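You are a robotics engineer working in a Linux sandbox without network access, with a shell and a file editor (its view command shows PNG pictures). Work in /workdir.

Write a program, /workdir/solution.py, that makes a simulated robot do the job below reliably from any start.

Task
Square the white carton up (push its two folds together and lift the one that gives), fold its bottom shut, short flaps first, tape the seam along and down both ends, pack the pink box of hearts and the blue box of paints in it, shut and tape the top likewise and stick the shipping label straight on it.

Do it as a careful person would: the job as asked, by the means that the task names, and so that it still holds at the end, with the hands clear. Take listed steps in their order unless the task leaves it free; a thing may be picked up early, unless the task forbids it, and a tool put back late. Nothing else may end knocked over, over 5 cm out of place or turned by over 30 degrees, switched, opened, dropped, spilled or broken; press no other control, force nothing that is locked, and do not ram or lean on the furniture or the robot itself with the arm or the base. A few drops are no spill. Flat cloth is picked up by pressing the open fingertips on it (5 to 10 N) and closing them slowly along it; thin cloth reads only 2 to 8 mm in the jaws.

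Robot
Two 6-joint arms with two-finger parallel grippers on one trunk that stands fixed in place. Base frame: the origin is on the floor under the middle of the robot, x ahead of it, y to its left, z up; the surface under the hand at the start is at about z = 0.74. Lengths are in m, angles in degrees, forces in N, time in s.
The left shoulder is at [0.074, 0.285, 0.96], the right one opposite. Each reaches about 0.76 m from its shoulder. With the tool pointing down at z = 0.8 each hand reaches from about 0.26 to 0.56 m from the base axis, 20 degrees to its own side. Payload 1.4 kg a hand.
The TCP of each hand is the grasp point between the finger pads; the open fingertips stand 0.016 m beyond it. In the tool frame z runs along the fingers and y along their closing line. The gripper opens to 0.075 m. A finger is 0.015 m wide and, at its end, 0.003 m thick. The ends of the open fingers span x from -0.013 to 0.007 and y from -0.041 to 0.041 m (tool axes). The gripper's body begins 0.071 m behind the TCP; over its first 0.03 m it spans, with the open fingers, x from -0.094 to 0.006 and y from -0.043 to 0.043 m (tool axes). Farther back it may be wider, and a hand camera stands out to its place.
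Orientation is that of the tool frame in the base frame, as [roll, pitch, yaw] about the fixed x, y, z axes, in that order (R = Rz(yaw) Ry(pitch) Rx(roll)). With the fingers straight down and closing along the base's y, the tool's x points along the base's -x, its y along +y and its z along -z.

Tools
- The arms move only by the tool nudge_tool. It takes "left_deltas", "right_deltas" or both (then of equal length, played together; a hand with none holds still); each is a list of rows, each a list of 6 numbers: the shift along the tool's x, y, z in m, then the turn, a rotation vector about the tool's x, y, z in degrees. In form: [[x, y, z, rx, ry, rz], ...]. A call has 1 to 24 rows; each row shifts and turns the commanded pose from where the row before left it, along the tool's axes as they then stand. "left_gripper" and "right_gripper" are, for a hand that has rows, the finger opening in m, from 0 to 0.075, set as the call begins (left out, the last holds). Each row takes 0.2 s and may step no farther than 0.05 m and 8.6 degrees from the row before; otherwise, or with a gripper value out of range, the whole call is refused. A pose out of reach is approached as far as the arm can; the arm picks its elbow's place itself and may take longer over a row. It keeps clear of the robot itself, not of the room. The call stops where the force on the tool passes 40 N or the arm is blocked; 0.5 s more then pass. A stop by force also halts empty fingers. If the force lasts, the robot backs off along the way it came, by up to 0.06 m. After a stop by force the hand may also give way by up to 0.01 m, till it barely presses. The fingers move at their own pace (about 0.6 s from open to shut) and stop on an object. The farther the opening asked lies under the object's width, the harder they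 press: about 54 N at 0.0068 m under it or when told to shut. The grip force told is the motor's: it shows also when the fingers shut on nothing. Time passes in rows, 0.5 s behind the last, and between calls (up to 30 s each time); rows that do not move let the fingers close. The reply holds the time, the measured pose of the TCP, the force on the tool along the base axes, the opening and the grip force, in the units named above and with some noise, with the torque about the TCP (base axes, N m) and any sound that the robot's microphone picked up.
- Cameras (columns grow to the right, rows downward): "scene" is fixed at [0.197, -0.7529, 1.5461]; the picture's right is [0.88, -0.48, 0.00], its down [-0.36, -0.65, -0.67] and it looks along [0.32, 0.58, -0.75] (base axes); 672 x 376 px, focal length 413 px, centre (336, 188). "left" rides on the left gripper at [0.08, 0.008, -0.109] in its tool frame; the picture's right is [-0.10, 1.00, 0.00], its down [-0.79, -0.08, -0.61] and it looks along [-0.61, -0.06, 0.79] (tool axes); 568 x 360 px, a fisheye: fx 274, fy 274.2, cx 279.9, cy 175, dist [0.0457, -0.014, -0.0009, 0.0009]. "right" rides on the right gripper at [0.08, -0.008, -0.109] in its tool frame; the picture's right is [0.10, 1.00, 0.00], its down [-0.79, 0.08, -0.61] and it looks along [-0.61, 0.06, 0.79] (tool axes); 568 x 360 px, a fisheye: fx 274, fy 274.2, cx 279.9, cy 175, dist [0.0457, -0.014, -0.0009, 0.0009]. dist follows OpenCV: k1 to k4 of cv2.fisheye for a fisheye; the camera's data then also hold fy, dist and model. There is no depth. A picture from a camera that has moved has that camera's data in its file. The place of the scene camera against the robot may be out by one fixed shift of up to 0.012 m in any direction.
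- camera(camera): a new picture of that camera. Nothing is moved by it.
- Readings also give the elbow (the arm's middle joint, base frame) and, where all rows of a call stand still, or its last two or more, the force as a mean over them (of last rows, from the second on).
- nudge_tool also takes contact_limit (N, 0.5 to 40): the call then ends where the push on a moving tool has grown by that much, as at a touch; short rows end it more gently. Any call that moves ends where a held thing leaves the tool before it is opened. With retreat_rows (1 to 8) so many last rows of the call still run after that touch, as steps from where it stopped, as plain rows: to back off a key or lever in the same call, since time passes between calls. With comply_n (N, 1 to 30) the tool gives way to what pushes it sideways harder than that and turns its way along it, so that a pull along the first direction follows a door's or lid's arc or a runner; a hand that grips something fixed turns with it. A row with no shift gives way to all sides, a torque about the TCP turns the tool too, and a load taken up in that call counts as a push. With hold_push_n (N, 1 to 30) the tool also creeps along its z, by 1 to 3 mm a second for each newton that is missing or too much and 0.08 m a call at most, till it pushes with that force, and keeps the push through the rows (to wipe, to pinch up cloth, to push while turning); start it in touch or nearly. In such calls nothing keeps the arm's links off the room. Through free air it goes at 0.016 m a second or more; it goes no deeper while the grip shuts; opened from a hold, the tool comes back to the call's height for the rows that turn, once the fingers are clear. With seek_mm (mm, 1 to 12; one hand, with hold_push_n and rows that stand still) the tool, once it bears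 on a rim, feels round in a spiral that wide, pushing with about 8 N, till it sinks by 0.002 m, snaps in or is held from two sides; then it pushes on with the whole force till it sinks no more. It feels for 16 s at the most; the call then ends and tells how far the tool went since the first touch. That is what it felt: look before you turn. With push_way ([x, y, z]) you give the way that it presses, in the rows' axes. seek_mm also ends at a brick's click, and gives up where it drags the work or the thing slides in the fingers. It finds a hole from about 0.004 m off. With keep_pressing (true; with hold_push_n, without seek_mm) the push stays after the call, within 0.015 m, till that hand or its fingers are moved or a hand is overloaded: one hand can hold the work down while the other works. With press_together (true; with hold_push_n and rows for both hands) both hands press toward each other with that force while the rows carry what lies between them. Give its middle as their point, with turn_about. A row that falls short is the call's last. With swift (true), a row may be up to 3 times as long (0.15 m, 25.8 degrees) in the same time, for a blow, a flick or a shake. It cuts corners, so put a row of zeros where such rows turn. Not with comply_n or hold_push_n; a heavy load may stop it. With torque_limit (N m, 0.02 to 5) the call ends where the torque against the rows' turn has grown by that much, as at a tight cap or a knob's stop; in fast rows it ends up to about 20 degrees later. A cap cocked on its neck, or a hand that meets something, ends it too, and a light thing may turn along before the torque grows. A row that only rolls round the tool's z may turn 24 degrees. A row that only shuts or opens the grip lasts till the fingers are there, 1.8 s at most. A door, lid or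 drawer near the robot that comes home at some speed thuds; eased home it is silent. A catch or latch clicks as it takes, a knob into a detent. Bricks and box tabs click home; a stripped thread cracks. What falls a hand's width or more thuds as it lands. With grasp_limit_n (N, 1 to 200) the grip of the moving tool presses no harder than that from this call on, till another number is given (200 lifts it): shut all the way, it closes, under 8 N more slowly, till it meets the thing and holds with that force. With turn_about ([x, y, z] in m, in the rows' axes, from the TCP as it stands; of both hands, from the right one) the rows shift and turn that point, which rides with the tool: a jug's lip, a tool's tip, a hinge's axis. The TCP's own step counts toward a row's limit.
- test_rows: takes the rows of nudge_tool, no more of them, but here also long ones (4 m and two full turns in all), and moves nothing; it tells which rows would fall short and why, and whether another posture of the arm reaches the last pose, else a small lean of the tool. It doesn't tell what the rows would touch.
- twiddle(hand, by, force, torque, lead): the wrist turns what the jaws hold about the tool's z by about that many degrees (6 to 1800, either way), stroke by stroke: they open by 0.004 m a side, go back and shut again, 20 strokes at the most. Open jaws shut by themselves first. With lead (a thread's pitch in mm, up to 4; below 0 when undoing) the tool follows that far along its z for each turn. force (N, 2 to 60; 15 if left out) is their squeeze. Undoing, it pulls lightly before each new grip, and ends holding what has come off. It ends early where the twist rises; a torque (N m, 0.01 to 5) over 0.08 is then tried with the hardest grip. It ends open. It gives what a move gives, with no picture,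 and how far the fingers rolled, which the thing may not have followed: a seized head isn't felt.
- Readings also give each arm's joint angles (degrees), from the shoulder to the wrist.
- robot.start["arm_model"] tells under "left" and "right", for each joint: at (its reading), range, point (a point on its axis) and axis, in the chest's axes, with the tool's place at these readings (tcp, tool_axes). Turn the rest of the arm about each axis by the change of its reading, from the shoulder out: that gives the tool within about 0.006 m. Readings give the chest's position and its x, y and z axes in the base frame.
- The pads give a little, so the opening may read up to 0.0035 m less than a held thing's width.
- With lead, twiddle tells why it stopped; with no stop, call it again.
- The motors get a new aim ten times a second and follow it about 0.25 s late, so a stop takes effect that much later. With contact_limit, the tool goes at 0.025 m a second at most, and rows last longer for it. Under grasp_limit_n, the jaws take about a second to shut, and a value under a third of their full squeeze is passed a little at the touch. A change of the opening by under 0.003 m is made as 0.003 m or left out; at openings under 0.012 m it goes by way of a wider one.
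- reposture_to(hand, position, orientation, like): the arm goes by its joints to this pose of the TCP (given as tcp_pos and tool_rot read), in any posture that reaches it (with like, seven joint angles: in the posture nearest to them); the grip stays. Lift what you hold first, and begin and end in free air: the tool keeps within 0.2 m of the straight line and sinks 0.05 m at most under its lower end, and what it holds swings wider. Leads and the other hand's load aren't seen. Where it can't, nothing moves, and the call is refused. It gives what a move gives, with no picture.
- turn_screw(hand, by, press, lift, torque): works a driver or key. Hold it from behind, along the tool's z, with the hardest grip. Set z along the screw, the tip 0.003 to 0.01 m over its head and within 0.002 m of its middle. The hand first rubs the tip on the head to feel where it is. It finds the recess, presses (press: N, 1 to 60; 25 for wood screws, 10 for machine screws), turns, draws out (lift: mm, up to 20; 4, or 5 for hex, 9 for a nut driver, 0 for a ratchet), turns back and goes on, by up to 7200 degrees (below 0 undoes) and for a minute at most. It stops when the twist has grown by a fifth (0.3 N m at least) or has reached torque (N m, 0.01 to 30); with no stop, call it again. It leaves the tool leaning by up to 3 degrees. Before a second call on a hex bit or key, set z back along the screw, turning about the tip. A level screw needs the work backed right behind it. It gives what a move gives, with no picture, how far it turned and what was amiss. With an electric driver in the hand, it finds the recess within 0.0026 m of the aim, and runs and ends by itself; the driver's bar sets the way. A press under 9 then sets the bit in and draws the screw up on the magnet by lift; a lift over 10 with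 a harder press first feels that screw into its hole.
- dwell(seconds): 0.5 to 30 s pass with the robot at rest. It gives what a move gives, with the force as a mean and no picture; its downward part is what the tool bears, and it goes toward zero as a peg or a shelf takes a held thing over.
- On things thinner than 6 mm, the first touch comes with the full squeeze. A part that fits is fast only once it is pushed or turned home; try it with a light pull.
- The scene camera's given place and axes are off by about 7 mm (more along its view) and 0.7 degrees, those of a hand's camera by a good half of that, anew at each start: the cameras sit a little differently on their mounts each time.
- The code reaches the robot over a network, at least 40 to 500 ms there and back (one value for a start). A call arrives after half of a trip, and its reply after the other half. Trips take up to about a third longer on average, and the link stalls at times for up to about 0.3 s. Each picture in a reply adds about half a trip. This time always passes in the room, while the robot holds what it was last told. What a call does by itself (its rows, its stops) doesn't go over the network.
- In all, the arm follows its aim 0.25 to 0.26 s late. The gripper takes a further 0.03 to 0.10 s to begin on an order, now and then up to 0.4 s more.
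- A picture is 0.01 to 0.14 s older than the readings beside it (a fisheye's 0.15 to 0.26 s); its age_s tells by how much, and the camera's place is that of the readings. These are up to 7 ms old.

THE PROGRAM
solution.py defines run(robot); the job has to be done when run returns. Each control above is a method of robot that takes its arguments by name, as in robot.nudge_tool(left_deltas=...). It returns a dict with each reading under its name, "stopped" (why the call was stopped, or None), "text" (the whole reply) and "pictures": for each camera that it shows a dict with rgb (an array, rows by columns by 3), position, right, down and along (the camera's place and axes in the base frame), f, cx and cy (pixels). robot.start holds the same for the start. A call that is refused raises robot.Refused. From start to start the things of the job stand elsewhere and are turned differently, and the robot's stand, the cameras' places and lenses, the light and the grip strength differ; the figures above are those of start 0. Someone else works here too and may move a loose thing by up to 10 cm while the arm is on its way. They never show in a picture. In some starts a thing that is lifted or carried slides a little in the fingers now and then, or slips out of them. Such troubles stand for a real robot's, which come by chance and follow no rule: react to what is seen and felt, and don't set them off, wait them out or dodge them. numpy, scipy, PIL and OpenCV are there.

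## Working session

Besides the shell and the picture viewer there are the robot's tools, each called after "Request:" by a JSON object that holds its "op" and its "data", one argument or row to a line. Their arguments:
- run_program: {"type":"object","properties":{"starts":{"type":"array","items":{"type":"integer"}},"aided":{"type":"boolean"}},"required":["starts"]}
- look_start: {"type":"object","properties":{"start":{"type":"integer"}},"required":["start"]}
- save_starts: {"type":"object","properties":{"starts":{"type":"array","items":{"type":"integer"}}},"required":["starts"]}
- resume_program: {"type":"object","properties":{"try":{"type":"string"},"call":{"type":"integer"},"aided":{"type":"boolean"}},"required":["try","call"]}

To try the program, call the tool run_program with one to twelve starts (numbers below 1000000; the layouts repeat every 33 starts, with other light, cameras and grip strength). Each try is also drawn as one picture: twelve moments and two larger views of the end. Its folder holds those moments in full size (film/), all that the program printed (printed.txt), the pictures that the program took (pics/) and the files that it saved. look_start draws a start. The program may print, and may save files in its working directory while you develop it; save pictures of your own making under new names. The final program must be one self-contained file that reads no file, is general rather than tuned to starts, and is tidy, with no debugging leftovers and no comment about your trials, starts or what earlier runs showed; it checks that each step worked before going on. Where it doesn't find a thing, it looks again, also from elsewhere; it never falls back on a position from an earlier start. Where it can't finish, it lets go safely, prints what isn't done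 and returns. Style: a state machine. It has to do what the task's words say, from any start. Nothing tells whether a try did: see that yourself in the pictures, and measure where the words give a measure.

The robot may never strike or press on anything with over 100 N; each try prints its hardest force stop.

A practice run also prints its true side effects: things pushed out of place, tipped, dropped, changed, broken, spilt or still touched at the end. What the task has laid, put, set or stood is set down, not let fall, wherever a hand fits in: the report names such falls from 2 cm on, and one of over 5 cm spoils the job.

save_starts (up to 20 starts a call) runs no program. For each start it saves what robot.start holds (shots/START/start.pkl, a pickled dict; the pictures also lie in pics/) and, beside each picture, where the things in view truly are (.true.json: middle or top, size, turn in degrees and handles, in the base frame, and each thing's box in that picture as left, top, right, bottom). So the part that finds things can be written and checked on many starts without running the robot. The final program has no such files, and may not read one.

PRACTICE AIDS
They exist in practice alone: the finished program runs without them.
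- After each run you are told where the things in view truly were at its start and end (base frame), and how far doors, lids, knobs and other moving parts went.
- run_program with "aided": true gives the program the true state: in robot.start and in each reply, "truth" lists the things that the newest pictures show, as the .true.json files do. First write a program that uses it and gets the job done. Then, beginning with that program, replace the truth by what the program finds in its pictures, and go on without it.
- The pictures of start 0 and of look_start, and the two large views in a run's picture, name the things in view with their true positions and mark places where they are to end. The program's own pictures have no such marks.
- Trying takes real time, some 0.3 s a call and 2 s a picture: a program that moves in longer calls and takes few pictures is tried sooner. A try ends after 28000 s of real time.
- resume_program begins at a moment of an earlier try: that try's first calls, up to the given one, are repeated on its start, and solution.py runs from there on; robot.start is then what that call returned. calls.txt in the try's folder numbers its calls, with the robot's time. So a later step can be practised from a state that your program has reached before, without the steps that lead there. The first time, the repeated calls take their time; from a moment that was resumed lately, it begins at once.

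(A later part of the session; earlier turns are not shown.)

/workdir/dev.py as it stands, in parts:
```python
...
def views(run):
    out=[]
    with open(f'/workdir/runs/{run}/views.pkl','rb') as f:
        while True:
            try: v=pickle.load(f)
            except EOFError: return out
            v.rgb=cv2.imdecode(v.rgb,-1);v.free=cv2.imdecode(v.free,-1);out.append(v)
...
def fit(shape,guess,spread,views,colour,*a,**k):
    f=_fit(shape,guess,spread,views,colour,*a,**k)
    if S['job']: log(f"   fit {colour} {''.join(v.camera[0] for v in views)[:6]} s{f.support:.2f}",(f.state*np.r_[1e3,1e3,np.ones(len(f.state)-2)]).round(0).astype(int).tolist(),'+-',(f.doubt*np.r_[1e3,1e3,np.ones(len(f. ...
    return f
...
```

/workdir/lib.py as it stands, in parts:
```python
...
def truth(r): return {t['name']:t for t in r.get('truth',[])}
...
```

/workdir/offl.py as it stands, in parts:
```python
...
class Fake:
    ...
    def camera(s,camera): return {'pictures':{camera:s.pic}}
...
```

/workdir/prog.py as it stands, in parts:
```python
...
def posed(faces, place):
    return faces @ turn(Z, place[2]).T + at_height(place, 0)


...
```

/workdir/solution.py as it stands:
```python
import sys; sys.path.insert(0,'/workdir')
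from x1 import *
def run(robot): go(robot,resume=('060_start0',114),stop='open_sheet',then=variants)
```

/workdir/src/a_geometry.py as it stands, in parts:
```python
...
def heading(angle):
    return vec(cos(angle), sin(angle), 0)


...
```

```bash
cd /workdir && W=170 ./lg 114 200 064_start0 | head -70; W=170 ./lg 114 200 062_start0 | tail -40; ls shots/0 shots/0/pics
```

```text
#115 161s  l e[-3 2 -1] 1d F[0 0 0] R2 g0 BW=178 |351 -6 742 y-84 t0
#116 162s  l e[1 1 1] 0d F[0 -1 0] R2 g0 BW=178 |351 -6 742 y-84 t0
#117 163s  l e[-3 5 -2] 1d F[0 -3 -6] R11 g0 BW=178 |351 -6 742 y-84 t0
-- edge26
#118 167s  r e[-2 0 -1] 0d F[0 0 0] R1 g60 BW=178 |351 -6 742 y-84 t0
#119 169s  r e[-4 0 -1] 1d F[0 0 1] R1 g60 BW=178 |351 -6 742 y-84 t0
#120 170s  r e[-4 0 -2] 1d F[1 0 -1] R5 g60 BW=178 |351 -6 742 y-84 t0
#121 171s  l e[-3 9 -1] 2d F[1 -8 -10] R14 g0 r e[-4 -6 0] 2d F[0 0 0] R2 g60 BW=178 |351 -6 742 y-84 t0
[-3.8, 8.7, 10.4] [0.04, -0.13, 0.03]
#122 172s  l e[1 -1 -2] 1d F[1 -8 -4] R7 g0 r e[-4 7 0] 2d F[0 4 0] R7 g60 BW=178 |351 -5 742 y-84 t0
[-2.6, 6.2, 1.4] [0.06, 0.04, 0.01]
#123 174s  l e[1 0 -2] 1d F[1 -7 -4] R6 g0 r e[0 9 1] 1d F[0 7 -1] R8 g60 BW=178 |351 -5 744 y-85 t1
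#124 175s  l e[1 0 -2] 1d F[1 -10 -3] R7 g0 r e[0 9 -1] 1d F[-1 10 0] R10 g60 BW=178 |351 -5 745 y-85 t2
#125 176s  l e[0 0 -2] 1d F[1 -13 -2] R10 g0 r e[1 9 0] 1d F[-1 13 0] R11 g60 BW=175 |351 -4 744 y-85 t1
#126 177s  l e[-1 1 -2] 1d F[2 -16 -2] R13 g0 r e[-1 10 0] 1d F[-1 16 2] R15 g60 BW=172 |351 -4 742 y-85 t0
#127 178s  l e[-1 1 -2] 1d F[2 -15 -1] R14 g0 r e[1 12 2] 0d F[-1 16 0] R13 g60 BW=167 |351 -4 742 y-84 t0
#128 180s  l e[0 1 -1] 1d F[0 -4 -2] R4 g0 r e[0 12 0] 0d F[0 5 -1] R6 g60 BW=177 |351 -3 742 y-85 t0
#129 181s  l e[0 1 -2] 0d F[0 0 -4] R2 g0 r e[2 -2 0] 0d F[0 0 -1] R4 g60 BW=178 |351 -3 742 y-85 t0
#130 182s  r e[2 0 2] 0d F[0 0 -1] R1 g60 BW=178 |351 -3 742 y-85 t0
-- g12
#131 186s  r e[-1 0 0] 1d F[0 0 1] R3 g12 BW=178 |351 -3 742 y-85 t0
#132 188s  r e[-4 1 -1] 1d F[1 -1 1] R2 g12 BW=178 |351 -3 742 y-85 t0
#133 189s  r e[0 0 -1] 0d F[0 -1 -1] R3 g12 BW=178 |351 -3 742 y-85 t0
#134 190s  l e[0 2 -1] 0d F[0 -2 -4] R1 g0 r e[-2 -6 1] 2d F[0 -1 1] R1 g12 BW=178 |351 -3 742 y-85 t0
[1.1, 0.0, 1.0] [0.0, -0.01, -0.02]
#135 191s  l e[-1 1 -2] 1d F[1 -6 -3] R7 g0 r e[-5 4 0] 2d F[0 5 0] R7 g12 BW=178 |352 -3 742 y-84 t0
[-0.5, 6.1, 2.9] [0.05, 0.0, -0.02]
#136 192s  l e[-1 1 -2] 0d F[1 -6 -3] R6 g0 r e[1 6 -2] 1d F[0 7 0] R10 g11 BW=178 |354 -3 744 y-83 t1
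#137 194s  l e[-1 1 -2] 1d F[1 -9 -2] R8 g0 r e[2 6 1] 1d F[-1 10 0] R9 g11 BW=178 |354 -3 746 y-83 t2
#138 195s  l e[4 -27 16] 8d F[0 -2 -1] R1 g0 r e[-19 54 21] 12d F[1 -1 2] R1 g12 BW=178 |354 -20 742 y-85 t0
#139 196s  l e[4 -26 15] 7d F[0 -1 0] R2 g0 r e[-10 61 20] 10d F[0 2 -2] R1 g12 BW=178 |354 -20 742 y-85 t0
#140 197s  l e[0 -18 9] 5d F[0 0 1] R1 g0 r e[-7 48 13] 6d F[0 0 0] R2 g12 BW=178 |354 -20 742 y-85 t0
#141 199s  l e[-1 13 -3] 3d F[0 2 -3] R6 g0 r e[2 4 0] 4d F[0 -2 -4] R8 g12 BW=178 |355 -22 745 y-85 t2
#142 200s  l e[-2 8 -1] 2d F[0 -4 -6] R12 g0 r e[2 2 3] 1d F[0 0 -2] R4 g12 BW=178 |358 -53 745 y-85 t2
#143 202s  r e[3 -1 2] 1d F[0 0 -1] R2 g12 BW=178 |359 -53 742 y-86 t0
-- g20
#144 203s  r e[-3 1 -2] 1d F[0 0 1] R3 g20 BW=178 |359 -53 742 y-86 t0
#145 205s  r e[-6 0 0] 1d F[0 0 0] R2 g20 BW=178 |359 -53 744 y-86 t1
#146 206s  r e[-4 -1 5] 1d F[1 1 -5] R8 g20 BW=178 |359 -53 745 y-86 t2
#147 207s  l e[-2 8 -2] 2d F[0 -5 -6] R12 g0 r e[-2 -13 5] 1d F[1 3 -4] R10 g20 BW=178 |359 -48 745 y-86 t2
[-3.4, 6.8, 8.9] [0.03, -0.13, 0.05]
#148 208s  l e[0 2 -2] 1d F[0 2 1] R1 g0 r e[-5 5 7] 4d F[0 -2 4] R3 g20 BW=178 |354 -24 745 y-85 t2 >> ['stopped in row 3 (left hand): the force on the tool passed its l
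STOP stopped in row 3 (left hand): the force on the tool passed its limit at 40 N (the readings are from after the stop); the commanded pose is now the measured one
#149 210s  l e[0 2 -1] 0d F[0 -1 -5] R2 g0 r e[3 -15 0] 3d F[0 4 -3] R2 g20 BW=178 |355 -35 742 y-85 t0
#150 211s  r e[6 -12 2] 3d F[0 3 -2] R1 g20 BW=178 |355 -35 742 y-85 t0
-- g12low
#151 212s  r e[0 -14 -3] 3d F[0 3 -1] R2 g12 BW=178 |355 -35 742 y-85 t0
#152 214s  r e[-1 -13 -2] 3d F[0 3 -2] R2 g12 BW=178 |355 -35 742 y-85 t0
#153 215s  r e[0 -10 -2] 2d F[0 5 -4] R6 g12 BW=178 |355 -35 742 y-85 t0
#154 216s  l e[-1 2 -1] 1d F[0 -2 -4] R2 g0 r e[0 -14 1] 2d F[0 5 -3] R2 g12 BW=178 |353 -21 742 y-85 t0
[-1.8, -0.8, 1.1] [-0.05, -0.03, 0.04]
#155 217s  l e[-2 0 -1] 1d F[1 -6 -3] R3 g0 r e[-7 2 1] 3d F[0 7 -1] R5 g12 BW=178 |350 -4 742 y-86 t0
[-0.6, 2.5, 1.6] [0.05, 0.0, -0.02]
#156 218s  l e[-1 3 -2] 1d F[1 -7 -3] R4 g0 r e[0 7 -2] 0d F[-1 10 -2] R8 g11 BW=178 |351 -2 743 y-85 t1
#157 220s  l e[-1 3 -2] 1d F[1 -10 -3] R8 g0 r e[-2 7 -2] 0d F[-1 14 -3] R13 g11 BW=178 |351 -1 744 y-85 t1
#158 221s  l e[-2 3 -2] 1d F[2 -14 -3] R12 g0 r e[2 8 0] 1d F[-1 17 -2] R13 g11 BW=173 |352 -1 742 y-84 t0
#159 222s  l e[-2 3 -3] 1d F[2 -17 -3] R14 g0 r e[-1 8 -1] 1d F[-2 20 -2] R16 g10 BW=172 |351 -1 742 y-85 t0
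#160 223s  l e[-2 3 -3] 1d F[2 -17 -3] R15 g0 r e[2 10 3] 0d F[-1 19 -2] R15 g11 BW=166 |352 -1 742 y-84 t0
#161 225s  l e[0 3 -1] 1d F[1 -6 -3] R5 g0 r e[0 8 -2] 1d F[0 8 -2] R8 g11 BW=178 |352 -1 742 y-85 t0
#162 226s  l e[1 3 -1] 1d F[0 -1 -5] R3 g0 r e[3 -15 -1] 3d F[0 4 -2] R3 g12 BW=178 |352 -1 742 y-85 t0
#163 228s  r e[6 -10 1] 3d F[0 2 -1] R2 g12 BW=178 |352 -1 742 y-85 t0
-- g12high
#164 230s  r e[4 -12 -1] 3d F[0 4 -2] R3 g12 BW=178 |352 -1 742 y-85 t0
#165 231s  r e[1 -11 -2] 2d F[1 3 -1] R2 g12 BW=178 |352 -1 742 y-85 t0
#166 232s  r e[1 -10 -2] 2d F[1 6 -4] R7 g12 BW=178 |352 -1 742 y-85 t0
#167 233s  l e[0 3 -1] 1d F[0 -2 -5] R2 g0 r e[0 -17 0] 1d F[0 6 -4] R1 g12 BW=178 |352 -1 742 y-85 t0
[1.1, 0.6, 1.8] [-0.04, -0.02, 0.04]
#168 234s  l e[-1 -3 0] 1d F[0 -4 -2] R1 g0 r e[-4 -1 4] 3d F[0 6 -1] R3 g12 BW=178 |352 -7 742 y-84 t0
[-1.1, 0.3, 0.6] [0.06, 0.0, -0.03]
#169 236s  l e[-1 -2 0] 0d F[0 -4 -2] R1 g0 r e[-10 19 7] 4d F[1 6 -1] R4 g12 BW=178 |352 -7 742 y-84 t0
#142 199s  r e[2 1 1] 1d F[0 0 1] g60 BW=178 |350 -12 742 y-84 t0
-- pad10
#143 204s  r e[0 0 0] 0d F[0 0 0] g75 BW=178 |350 -12 742 y-84 t0
#144 205s  r e[-4 -1 -1] 1d F[0 0 1] g75 BW=178 |350 -12 742 y-84 t0
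#145 206s  r e[1 -1 1] 0d F[0 0 0] g75 BW=178 |350 -12 742 y-84 t0
#146 208s  l e[0 -1 -1] 1d F[0 -1 -2] g0 r e[0 3 1] 2d F[0 1 0] g75 BW=178 |350 -10 742 y-84 t0
#147 209s  l e[-1 -1 -2] 1d F[0 -5 -2] g0 r e[-3 11 -1] 1d F[0 6 1] g75 BW=178 |350 -2 742 y-85 t0
#148 210s  l e[-3 2 -2] 1d F[2 -10 -3] g0 r e[-1 15 -2] 0d F[-1 10 2] g75 BW=178 |351 1 742 y-84 t0
#149 211s  l e[-5 2 -2] 1d F[2 -13 -3] g0 r e[-2 15 -3] 1d F[-1 13 3] g75 BW=178 |351 1 743 y-84 t0
#150 212s  l e[-4 2 -2] 1d F[2 -17 -3] g0 r e[-1 14 -1] 1d F[-2 16 2] g75 BW=178 |351 1 744 y-84 t1
#151 214s  l e[-1 2 -2] 1d F[2 -16 -2] g0 r e[-1 14 1] 1d F[-1 17 1] g75 BW=178 |351 0 748 y-84 t3
#152 215s  l e[1 2 -1] 1d F[1 -5 -3] g0 r e[-4 15 -1] 0d F[0 4 2] g75 BW=178 |350 1 742 y-85 t0
#153 216s  l e[1 2 -1] 0d F[0 -1 -4] g0 r e[-1 2 -1] 1d F[0 -1 1] g75 BW=178 |350 0 742 y-85 t0
#154 218s  r e[2 0 1] 1d F[0 0 -1] g75 BW=178 |350 0 742 y-85 t0
-- shut0
#155 220s  r e[-3 0 -3] 1d F[0 0 2] g0 BW=178 |350 0 742 y-85 t0
#156 221s  r e[-2 -1 -2] 0d F[0 0 1] g0 BW=178 |350 0 742 y-85 t0
#157 222s  r e[0 0 1] 0d F[0 0 0] g0 BW=178 |350 0 742 y-85 t0
#158 223s  l e[0 2 -1] 0d F[0 -4 -4] g0 r e[2 5 0] 2d F[0 1 1] g0 BW=178 |350 0 742 y-85 t0
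#159 224s  l e[0 1 -2] 1d F[0 -7 -3] g0 r e[2 12 -1] 1d F[-1 6 1] g0 BW=178 |350 -1 742 y-84 t0
#160 226s  l e[-2 1 -2] 1d F[1 -11 -3] g0 r e[0 12 -3] 1d F[-1 10 3] g0 BW=178 |350 0 742 y-85 t0
#161 227s  l e[-1 1 -2] 1d F[1 -14 -3] g0 r e[0 12 -2] 1d F[-1 13 3] g0 BW=178 |349 0 743 y-85 t1
#162 228s  l e[-2 1 -2] 1d F[2 -16 -2] g0 r e[-1 11 -1] 1d F[-2 16 3] g0 BW=178 |349 0 744 y-85 t1
#163 229s  l e[-1 1 -2] 1d F[2 -16 -2] g0 r e[0 12 1] 1d F[-2 16 1] g0 BW=178 |349 -1 748 y-85 t3
#164 231s  l e[3 1 0] 1d F[1 -5 -2] g0 r e[-7 11 0] 1d F[0 4 2] g0 BW=178 |346 -1 742 y-86 t0
#165 232s  l e[2 2 -1] 1d F[-1 -1 -5] g0 r e[0 -1 0] 0d F[0 0 0] g0 BW=178 |346 -1 742 y-85 t0
#166 234s  r e[2 -1 1] 1d F[0 0 -1] g0 BW=178 |346 -1 742 y-85 t0
-- shut edge
#167 237s  r e[-4 1 -2] 1d F[0 0 1] g0 BW=178 |346 -1 742 y-85 t0
#168 239s  r e[-5 1 -1] 1d F[0 0 1] g0 BW=178 |346 -1 742 y-85 t0
#169 240s  r e[0 -1 0] 0d F[0 0 -1] g0 BW=178 |346 -1 742 y-85 t0
#170 241s  l e[0 0 -1] 0d F[0 -2 -3] g0 r e[1 4 2] 3d F[0 0 0] g0 BW=178 |346 -2 742 y-85 t0
#171 242s  l e[1 0 -1] 1d F[0 -6 -2] g0 r e[-3 18 0] 2d F[0 4 0] g0 BW=178 |345 -3 742 y-85 t0
#172 244s  l e[-2 -10 5] 2d F[1 -4 -1] g0 r e[-9 60 5] 7d F[0 0 4] g0 BW=178 |344 -12 742 y-84 t0
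#173 245s  l e[-2 -10 6] 3d F[1 -5 -1] g0 r e[-6 56 6] 8d F[0 1 2] g0 BW=178 |344 -12 742 y-84 t0
#174 246s  l e[-2 -11 7] 3d F[1 -5 0] g0 r e[-5 55 6] 8d F[0 0 3] g0 BW=178 |344 -12 742 y-84 t0
#175 247s  l e[-1 -10 7] 3d F[1 -3 0] g0 r e[-4 45 4] 6d F[0 0 1] g0 BW=178 |344 -12 742 y-84 t0
#176 249s  l e[2 4 -3] 1d F[0 4 -1] g0 r e[2 -15 -1] 8d F[0 0 -1] g0 BW=178 |344 -12 742 y-84 t0
#177 250s  l e[1 1 -1] 1d F[0 0 -3] g0 r e[1 0 0] 0d F[0 0 0] g0 BW=178 |344 -12 742 y-84 t0
#178 252s  r e[1 0 0] 0d F[0 0 0] g0 BW=178 |344 -12 742 y-84 t0
shots/0:
pics
start.pkl

shots/0/pics:
000_left.json
000_left.png
000_left.true.json
000_right.json
000_right.png
000_right.true.json
000_scene.json
000_scene.png
000_scene.true.json
```

```bash
cd /workdir && cat > t12.py <<'E'
from ov import *
def wedge(z0,z1,z2,L=0.343,W=0.24):
    def shape(place):
        xs,zs=(-L/2,-L/2+0.14,L/2),(z0,z1,z2)
        f=[[ (xs[k],-W/2,TABLE+zs[k]),(xs[k+1],-W/2,TABLE+zs[k+1]),(xs[k+1],W/2,TABLE+zs[k+1]),(xs[k],W/2,TABLE+zs[k])] for k in(0,1)]
        return posed(np.array(f),place)
    return shape
for run in ('060_start27','060_start0','060_start23'):
    V=views(run);groups=[];cur=[]
    for v in V[19:]:
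        if cur and v.n!=cur[-1].n+1: groups.append(cur);cur=[]
        cur.append(v)
    groups.append(cur);groups=[V[:19]]+groups
    for g in groups:
        T=None
        for v in g[::-1]:
            T=T or v.truth.get('white carton')
        if not T: continue
        tp=vec(*(T['centre']+0.07*heading(T['yaw']))[:2],T['yaw']);o=f"{run[4:]} {g[0].n} {''.join(v.camera[0] for v in g)[:4]}"
        if T['centre'][2]>0.746: continue
        for sh in (sheet_shape,wedge(0.006,0.011,0.011),wedge(0.005,0.009,0.009,0.345),wedge(0.005,0.01,0.01,0.341,0.238)):
            f=prog.fit(sh,tp+vec(0.003,0.003,1),(0.01,0.01,4),g,'white');o+=f" | {f.support:.2f} {((f.state-tp)*[1e3,1e3,1]).round().astype(int)}"
        print(o)
E
python3 t12.py
```

```text
start27 2 lrlr | 0.49 [-12   7  -2] | 0.53 [-12   8  -3] | 0.50 [-10   8  -3] | 0.53 [-12   8  -3]
start27 44 sl | 0.90 [-5 -6  1] | 0.99 [-8 -9  0] | 0.94 [-8 -8  1] | 1.00 [ -8 -10   0]
start27 48 sl | 0.86 [-6 -5  1] | 0.97 [-9 -9  0] | 0.96 [-9 -8  1] | 0.95 [-8 -9  0]
start27 60 sl | 0.85 [-6 -6  1] | 1.00 [-8 -9  0] | 0.99 [-8 -9  0] | 1.00 [ -8 -10   0]
start27 63 slr | 0.80 [-4 -8  0] | 0.99 [-8 -7  0] | 0.79 [-7 -8  0] | 0.78 [-6 -7 -1]
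start27 70 slr | 0.75 [-3 -7  0] | 0.95 [-5 -3 -1] | 0.88 [-4 -4 -1] | 0.88 [-5 -4 -1]
start27 74 slr | 0.76 [-6 -7  0] | 0.95 [-6 -4  0] | 0.84 [-5 -6 -2] | 0.91 [-5 -5 -1]
start27 81 slr | 0.74 [-6 -6  0] | 0.95 [-4 -3 -1] | 0.88 [-4 -3 -1] | 0.90 [-5 -4 -1]
start27 85 slr | 0.70 [-5 -9  0] | 0.88 [-5 -6  0] | 0.79 [-4 -7  0] | 0.81 [-8 -7 -2]
start27 92 slr | 0.68 [-6 -8 -1] | 0.91 [-5 -4 -1] | 0.86 [-5 -4 -2] | 0.82 [ 0 -3 -1]
start27 96 slr | 0.73 [-6 -8  0] | 0.94 [-6 -6 -1] | 0.84 [-4 -6 -1] | 0.92 [-5 -5 -1]
start27 103 slr | 0.67 [-6 -8  0] | 0.92 [-5 -4 -1] | 0.85 [-4 -4 -1] | 0.83 [ 1 -3  0]
start27 107 slr | 0.72 [ -5 -11   0] | 0.92 [-5 -6  0] | 0.81 [-4 -6  0] | 0.94 [-4 -5 -1]
start27 114 slr | 0.67 [-6 -8 -1] | 0.88 [-6 -4 -1] | 0.85 [-5 -4 -2] | 0.86 [-6 -4 -2]
start27 118 slr | 0.72 [ -6 -10  -1] | 0.96 [-6 -6 -1] | 0.84 [-5 -6 -1] | 0.94 [-5 -5 -2]
start27 125 slr | 0.67 [-5 -7  0] | 0.91 [-4 -3 -1] | 0.84 [-4 -3 -1] | 0.82 [ 2 -2  0]
start27 129 slr | 0.72 [ -5 -10   0] | 0.93 [-4 -5  0] | 0.76 [ 2 -4  2] | 0.94 [-4 -4 -1]
start27 136 slr | 0.67 [-5 -8 -1] | 0.94 [-5 -4 -1] | 0.83 [-5 -5 -1] | 0.82 [ 0 -4  0]
start27 140 slr | 0.70 [ -5 -12   0] | 0.95 [-5 -6 -1] | 0.87 [-3 -7 -1] | 0.78 [-1 -4  0]
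start27 147 slr | 0.69 [-5 -7 -1] | 0.91 [-4 -4 -1] | 0.84 [-4 -4 -1] | 0.81 [ 1 -4  0]
start27 151 slr | 0.71 [ -5 -11   0] | 0.93 [-5 -5  0] | 0.85 [-4 -6 -1] | 0.84 [ 0 -6  0]
start27 158 slr | 0.67 [-5 -8 -1] | 0.92 [-5 -4 -1] | 0.83 [-5 -4 -1] | 0.82 [ 1 -4  0]
start27 162 slr | 0.75 [-6 -5  0] | 0.94 [-5 -6  0] | 0.75 [ 1 -5  1] | 0.83 [ 0 -6  0]
start27 169 slr | 0.68 [-5 -7 -1] | 0.93 [-4 -4 -1] | 0.78 [ 0 -3  0] | 0.82 [ 1 -3  0]
start27 173 slr | 0.73 [ -5 -11   0] | 0.93 [-5 -5  0] | 0.76 [ 1 -5  1] | 0.83 [ 0 -6  0]
start27 180 slr | 0.67 [-5 -8 -1] | 0.92 [-5 -4 -1] | 0.86 [-5 -4 -1] | 0.83 [ 0 -3  0]
start27 184 slr | 0.75 [-7 -4  0] | 0.94 [-5 -5 -1] | 0.75 [-1 -5  0] | 0.83 [-1 -5  0]
start27 191 slr | 0.68 [-6 -7 -1] | 0.93 [-5 -3 -1] | 0.85 [-5 -3 -1] | 0.82 [ 0 -3  0]
start27 195 slr | 0.73 [ -5 -10  -1] | 0.95 [-5 -5 -1] | 0.76 [ 1 -5  1] | 0.94 [-5 -5 -1]
start27 202 slr | 0.67 [-6 -8 -1] | 0.95 [-5 -4 -2] | 0.76 [ 0 -3  0] | 0.84 [ 0 -4 -1]
start27 208 slr | 0.56 [ -7 -11  -1] | 0.90 [-7 -3 -1] | 0.56 [ -6 -13  -2] | 0.67 [-7 -5 -2]
start27 212 l | 0.99 [-2 -9 -1] | 0.99 [-6 -7 -1] | 0.99 [-4 -8 -1] | 1.00 [-6 -7 -1]
start27 214 slr | 0.55 [ -8 -10  -1] | 0.84 [-7 -2 -1] | 0.73 [-6 -2 -2] | 0.78 [-8 -3 -1]
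start27 221 slr | 0.65 [ -7 -10  -1] | 0.94 [-7 -2 -1] | 0.81 [-6 -2 -2] | 0.84 [-7 -5 -2]
start0 2 lrlr | 0.49 [-6  4 -2] | 0.46 [-6  1 -3] | 0.47 [-6  1 -3] | 0.46 [-7  1 -3]
start0 31 sl | 0.79 [-3  4  0] | 0.98 [-2  1  0] | 0.96 [-1  1  0] | 0.98 [-1  1  0]
start0 43 sl | 0.78 [-3  4  0] | 0.96 [-3 -1  1] | 0.93 [-2 -1  1] | 0.97 [-3 -1  1]
start0 47 sl | 0.78 [-3  4  1] | 0.94 [-2  0  0] | 0.93 [-2  1  0] | 0.94 [-1  1  0]
start0 60 sl | 0.81 [-2  5  0] | 1.00 [-2  1  0] | 0.99 [-2  2  0] | 1.00 [-1  1  0]
start0 63 sr | 0.80 [-3  3  0] | 1.00 [-1  1  0] | 0.99 [-1  1 -1] | 1.00 [-2  1 -1]
start0 69 sr | 0.87 [1 1 0] | 0.99 [0 2 0] | 0.95 [0 2 0] | 0.93 [ 0  2 -1]
start0 72 slr | 0.70 [ 4 -1 -1] | 0.86 [-2 -1  0] | 0.82 [-1 -2 -1] | 0.86 [ 1 -1 -1]
start0 79 slr | 0.67 [ 1 -3  0] | 0.90 [0 2 0] | 0.89 [1 2 0] | 0.91 [ 0  2 -1]
start0 83 slr | 0.63 [ 4 -8  1] | 0.87 [1 0 1] | 0.77 [1 3 0] | 0.83 [ 1  0 -1]
start0 90 slr | 0.69 [ 0 -2  0] | 0.94 [1 2 1] | 0.80 [5 3 1] | 0.80 [5 3 1]
start0 94 slr | 0.68 [ 1 -4  1] | 0.89 [1 0 0] | 0.84 [2 3 0] | 0.80 [5 1 1]
start0 101 slr | 0.70 [-1 -3  0] | 0.92 [0 1 0] | 0.80 [-1  1 -1] | 0.89 [-1  1 -1]
start0 105 slr | 0.68 [ 0 -5  0] | 0.89 [0 0 0] | 0.84 [1 3 0] | 0.80 [4 0 0]
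start0 112 slr | 0.69 [-1 -3 -1] | 0.91 [0 1 0] | 0.82 [-1  1 -1] | 0.79 [4 2 1]
start0 118 slr | 0.67 [-1 -6  0] | 0.97 [-2  5  0] | 0.85 [-1  4 -1] | 0.82 [-4  5  0]
start0 133 sr | 0.49 [ 3 -7  0] | 0.44 [2 3 0] | 0.43 [2 5 0] | 0.44 [1 7 0]
start0 136 r | 0.75 [ 4 -4  0] | 0.64 [4 0 0] | 0.64 [4 0 0] | 0.64 [3 1 0]
start23 2 lrlr | 0.42 [-10  -6   2] | 0.47 [-12  -2   2] | 0.44 [-9 -2  0] | 0.45 [-11   0   0]
start23 45 sl | 0.87 [4 4 1] | 0.98 [3 1 0] | 0.97 [4 2 0] | 0.98 [4 1 0]
start23 49 slr | 0.82 [4 0 2] | 0.96 [ 4 -1  1] | 0.92 [ 5 -2  1] | 0.96 [4 0 0]
start23 62 sl | 0.91 [4 4 1] | 1.00 [1 0 1] | 1.00 [3 2 1] | 0.99 [3 1 1]
start23 65 sr | 0.77 [6 0 2] | 0.95 [ 4 -2  0] | 0.93 [ 5 -2 -1] | 0.89 [ 3  0 -1]
start23 72 sr | 0.77 [4 3 1] | 0.93 [ 1  2 -1] | 0.93 [ 2  2 -1] | 0.90 [ 1  1 -1]
start23 75 slr | 0.68 [ 6 -1 -2] | 0.79 [ 4  0 -1] | 0.75 [ 5 -1 -2] | 0.73 [ 4 -1  0]
start23 82 slr | 0.71 [7 0 1] | 0.87 [ 2  2 -1] | 0.82 [ 3  2 -1] | 0.86 [ 3  2 -1]
start23 86 slr | 0.64 [7 1 2] | 0.89 [5 0 0] | 0.65 [9 1 1] | 0.72 [9 2 0]
start23 93 slr | 0.78 [6 1 2] | 0.85 [6 3 1] | 0.79 [8 3 1] | 0.86 [8 4 1]
start23 97 slr | 0.71 [5 0 1] | 0.92 [3 0 0] | 0.85 [5 0 0] | 0.95 [ 5  1 -1]
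start23 104 slr | 0.78 [6 0 1] | 0.84 [5 2 1] | 0.83 [7 2 1] | 0.87 [8 3 0]
start23 110 slr | 0.65 [ 4 -6  1] | 0.88 [ 1  1 -1] | 0.73 [ 4 -2  1] | 0.78 [4 3 2]
```

```bash
cd /workdir && W=150 ./lg 114 200 061_start0 | head -42; grep -v "^import\|^from" runs/061_start0/solution.py | head -50
```

```text
#115 160s  l e[-4 2 -3] 1d F[0 0 1] g0 BW=178 |351 -6 742 y-84 t0
#116 163s  r e[1 -1 0] 0d F[0 0 0] g50 BW=178 |351 -6 742 y-84 t0
#117 164s  l e[0 2 -1] 0d F[0 -2 -1] g0 r e[-4 1 -2] 1d F[0 0 2] g50 BW=178 |351 -6 742 y-84 t0
#118 165s  l e[1 0 1] 0d F[0 -1 -1] g0 r e[-1 0 0] 0d F[0 0 1] g50 BW=178 |351 -6 742 y-84 t0
#119 166s  l e[2 2 0] 1d F[0 -2 -9] g0 r e[0 0 -1] 0d F[0 0 1] g50 BW=178 |351 -6 742 y-84 t0
#120 168s  l e[1 1 0] 0d F[0 -5 -10] g0 r e[-3 7 2] 2d F[0 0 2] g50 BW=178 |351 -6 742 y-84 t0
#121 169s  l e[0 2 0] 0d F[1 -11 -10] g0 r e[-6 17 2] 2d F[0 6 0] g51 BW=178 |351 4 742 y-85 t0
#122 170s  l e[0 2 0] 0d F[1 -11 -10] g0 r e[2 18 -4] 1d F[-1 8 0] g51 BW=178 |352 4 743 y-84 t0
#123 171s  l e[0 1 0] 0d F[1 -11 -10] g0 r e[2 17 -5] 1d F[-1 8 -1] g51 BW=178 |353 4 746 y-84 t2
#124 172s  l e[0 1 0] 0d F[1 -11 -10] g0 r e[2 14 -9] 1d F[-1 8 -1] g51 BW=178 |353 4 749 y-84 t4
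#125 174s  l e[1 1 0] 0d F[0 -9 -11] g0 r e[2 7 -11] 2d F[-1 8 -3] g51 BW=178 |353 5 756 y-84 t8
#126 175s  l e[1 1 0] 0d F[0 -8 -11] g0 r e[3 -11 -4] 3d F[-1 8 -3] g51 BW=178 |352 6 762 y-84 t11
#127 177s  l e[1 1 0] 0d F[0 -7 -11] g0 r e[0 -12 10] 2d F[0 6 0] g50 BW=135 |351 4 743 y-85 t1
#128 179s  l e[2 1 0] 0d F[0 -7 -12] g0 r e[0 -11 13] 1d F[-1 6 -5] g50 BW=119 |351 3 742 y-85 t0
#129 181s  l e[2 1 0] 0d F[0 -6 -12] g0 r e[0 -7 18] 1d F[0 6 -7] g50 BW=104 |351 3 743 y-85 t1
#130 183s  l e[0 2 -2] 0d F[0 -1 -1] g0 BW=154 |348 81 742 y-85 t0
#131 184s  r e[-5 1 5] 2d F[0 0 0] g50 BW=154 |348 81 742 y-85 t0
#132 186s  r e[-7 -5 -3] 3d F[0 0 1] g50 BW=154 |348 81 742 y-85 t0
#133 187s  r e[-7 -14 -11] 2d F[0 0 0] g50 BW=154 |348 81 742 y-85 t0
#134 189s  r e[-2 -23 -18] 2d F[0 0 0] g50 BW=160 |348 83 742 y-85 t0
#135 192s  r e[0 0 -1] 0d F[0 0 1] g50 BW=160 |348 83 742 y-85 t0
def run(robot): go(robot,resume=('060_start0',114),stop='open_sheet',then=vopen)
```

```bash
cd /workdir && W=150 ./lg 114 140 060_start0 | cut -d' ' -f1,4- | head -22;  W=150 ./lg 104 140 060_start23 | cut -d' ' -f1,4- | tail -16; W=150 ./lg 114 132 062_start0 | cut -d' ' -f1,3-
```

```text
== place_sheet
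== open_sheet
#115 l e[-5 2 -4] 1d F[0 0 0] g0 BW=178 |351 -6 742 y-84 t0
#117 r e[-4 -1 -3] 1d F[0 0 2] g60 BW=178 |351 -6 742 y-84 t0
#121 l e[-1 1 -1] 0d F[0 -1 0] g0 r e[-4 -1 -3] 1d F[0 0 1] g60 BW=178 |351 -6 742 y-84 t0
#122 l e[-1 8 0] 2d F[0 -4 -11] g0 r e[0 -4 6] 1d F[1 2 -6] g60 BW=178 |351 -6 742 y-84 t0
#123 l e[-2 7 0] 1d F[1 -9 -12] g0 r e[1 -14 6] 1d F[1 7 -6] g60 BW=178 |351 -6 742 y-84 t0
#124 l e[-1 -22 5] 5d F[1 -10 -4] g0 r e[1 -2 6] 3d F[0 17 -7] g60 BW=178 |350 -20 744 y-85 t1
#125 l e[-3 -7 1] 2d F[1 -12 -6] g0 r e[5 13 0] 3d F[-1 16 -4] g60 BW=178 |349 -6 742 y-84 t0
#126 l e[-2 -2 1] 1d F[2 -13 -7] g0 r e[-2 17 -11] 1d F[-2 17 -1] g60 BW=178 |349 0 742 y-84 t0
#127 l e[-2 -1 1] 1d F[2 -12 -8] g0 r e[-5 16 -15] 2d F[-2 17 -2] g60 BW=173 |348 0 742 y-85 t0
#128 l e[-1 0 1] 1d F[2 -9 -8] g0 r e[-6 13 -16] 2d F[-2 13 -3] g60 BW=163 |348 1 742 y-85 t0
#129 l e[0 1 0] 0d F[1 -4 -8] g0 r e[-4 9 -15] 2d F[-1 9 -4] g60 BW=150 |348 2 742 y-85 t0
#130 l e[1 1 0] 0d F[1 -1 -9] g0 r e[-1 0 -16] 3d F[-1 6 -3] g60 BW=138 |348 2 742 y-85 t0
#131 l e[1 1 0] 0d F[0 0 -10] g0 r e[0 -11 -15] 4d F[-1 7 -3] g60 BW=126 |349 2 742 y-85 t0
#132 r e[-1 -2 -1] 1d F[0 0 0] g60 BW=163 |348 1 742 y-86 t0
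#135 r e[-1 0 -1] 0d F[0 0 0] g60 BW=163 |348 1 742 y-86 t0
== square_up
              ~~~~~~^^^^^^^^^
 "/workdir/prog.py", line 1540, in enter
  return getattr(self, state)()
         ~~~~~~~~~~~~~~~~~~~~^^
 "/workdir/prog.py", line 1535, in open_sheet
  expected = self.handling.lift_fold()
 "/workdir/prog.py", line 1489, in lift_fold
  rig.move(self.stop(flat, push=push - 2), fold(0, push), gain=0.4)
  ~~~~~~~~^^^^^^^^^^^^^^^^^^^^^^^^^^^^^^^^^^^^^^^^^^^^^^^^^^^^^^^^^
 "/workdir/prog.py", line 466, in move
  return self.after_stop(stopped, retries, gain=gain, step=step, jaws=jaws)
         ~~~~~~~~~~~~~~~^^^^^^^^^^^^^^^^^^^^^^^^^^^^^^^^^^^^^^^^^^^^^^^^^^^
 "/workdir/prog.py", line 489, in after_stop
  raise Setback(reason)
prog.Setback: row 3 (left hand): the force on the tool passed its limit at 40 N (the readings are from after the stop); the commanded pose 

#116  l e[-1 1 -2] 1d F[1 0 1] g0 BW=178 |351 -6 742 y-84 t0
#117  l e[6 -1 2] 1d F[1 0 0] g0 BW=178 |351 -6 742 y-84 t0
#118  l e[-1 7 -2] 1d F[0 -5 -7] g0 BW=178 |351 -6 742 y-84 t0
--
#119  r e[-3 0 -1] 0d F[0 0 1] g60 BW=178 |351 -6 742 y-84 t0
#120  r e[-4 0 -1] 1d F[0 0 1] g60 BW=178 |351 -6 742 y-84 t0
#121  r e[0 1 0] 0d F[0 0 1] g60 BW=178 |351 -6 742 y-84 t0
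#122  l e[0 3 -1] 1d F[1 -7 -6] g0 r e[1 7 2] 3d F[0 0 1] g60 BW=178 |351 -6 742 y-84 t0
#123  l e[-4 -3 -1] 1d F[1 -6 -2] g0 r e[-3 16 -2] 1d F[-1 5 1] g60 BW=178 |351 -5 742 y-84 t0
#124  l e[-5 0 -2] 1d F[2 -11 -3] g0 r e[0 20 0] 1d F[-1 9 1] g60 BW=178 |352 -1 743 y-84 t1
#125  l e[-2 0 -2] 0d F[1 -13 -3] g0 r e[-2 20 -1] 1d F[-1 12 0] g60 BW=176 |352 -1 742 y-84 t0
#126  l e[-2 0 -2] 0d F[2 -16 -2] g0 r e[-1 20 0] 1d F[-2 15 1] g60 BW=175 |352 -1 742 y-84 t0
#127  l e[-2 0 -2] 0d F[2 -15 -2] g0 r e[-1 21 1] 0d F[-2 15 1] g60 BW=170 |352 -1 742 y-84 t0
#128  l e[2 1 -1] 0d F[1 -4 -3] g0 r e[-8 20 -2] 0d F[-1 3 1] g60 BW=178 |352 -1 742 y-85 t0
#129  l e[-1 2 -1] 1d F[-1 0 -4] g0 r e[-2 -1 -2] 0d F[0 0 0] g60 BW=178 |352 -1 742 y-85 t0
#130  r e[2 1 0] 0d F[0 0 0] g60 BW=178 |352 -1 742 y-85 t0
--
#131  r e[0 -2 0] 0d F[0 1 0] g60 BW=178 |352 -1 742 y-85 t0
#132  r e[-3 0 -2] 1d F[0 0 0] g60 BW=178 |352 -1 742 y-85 t0
```

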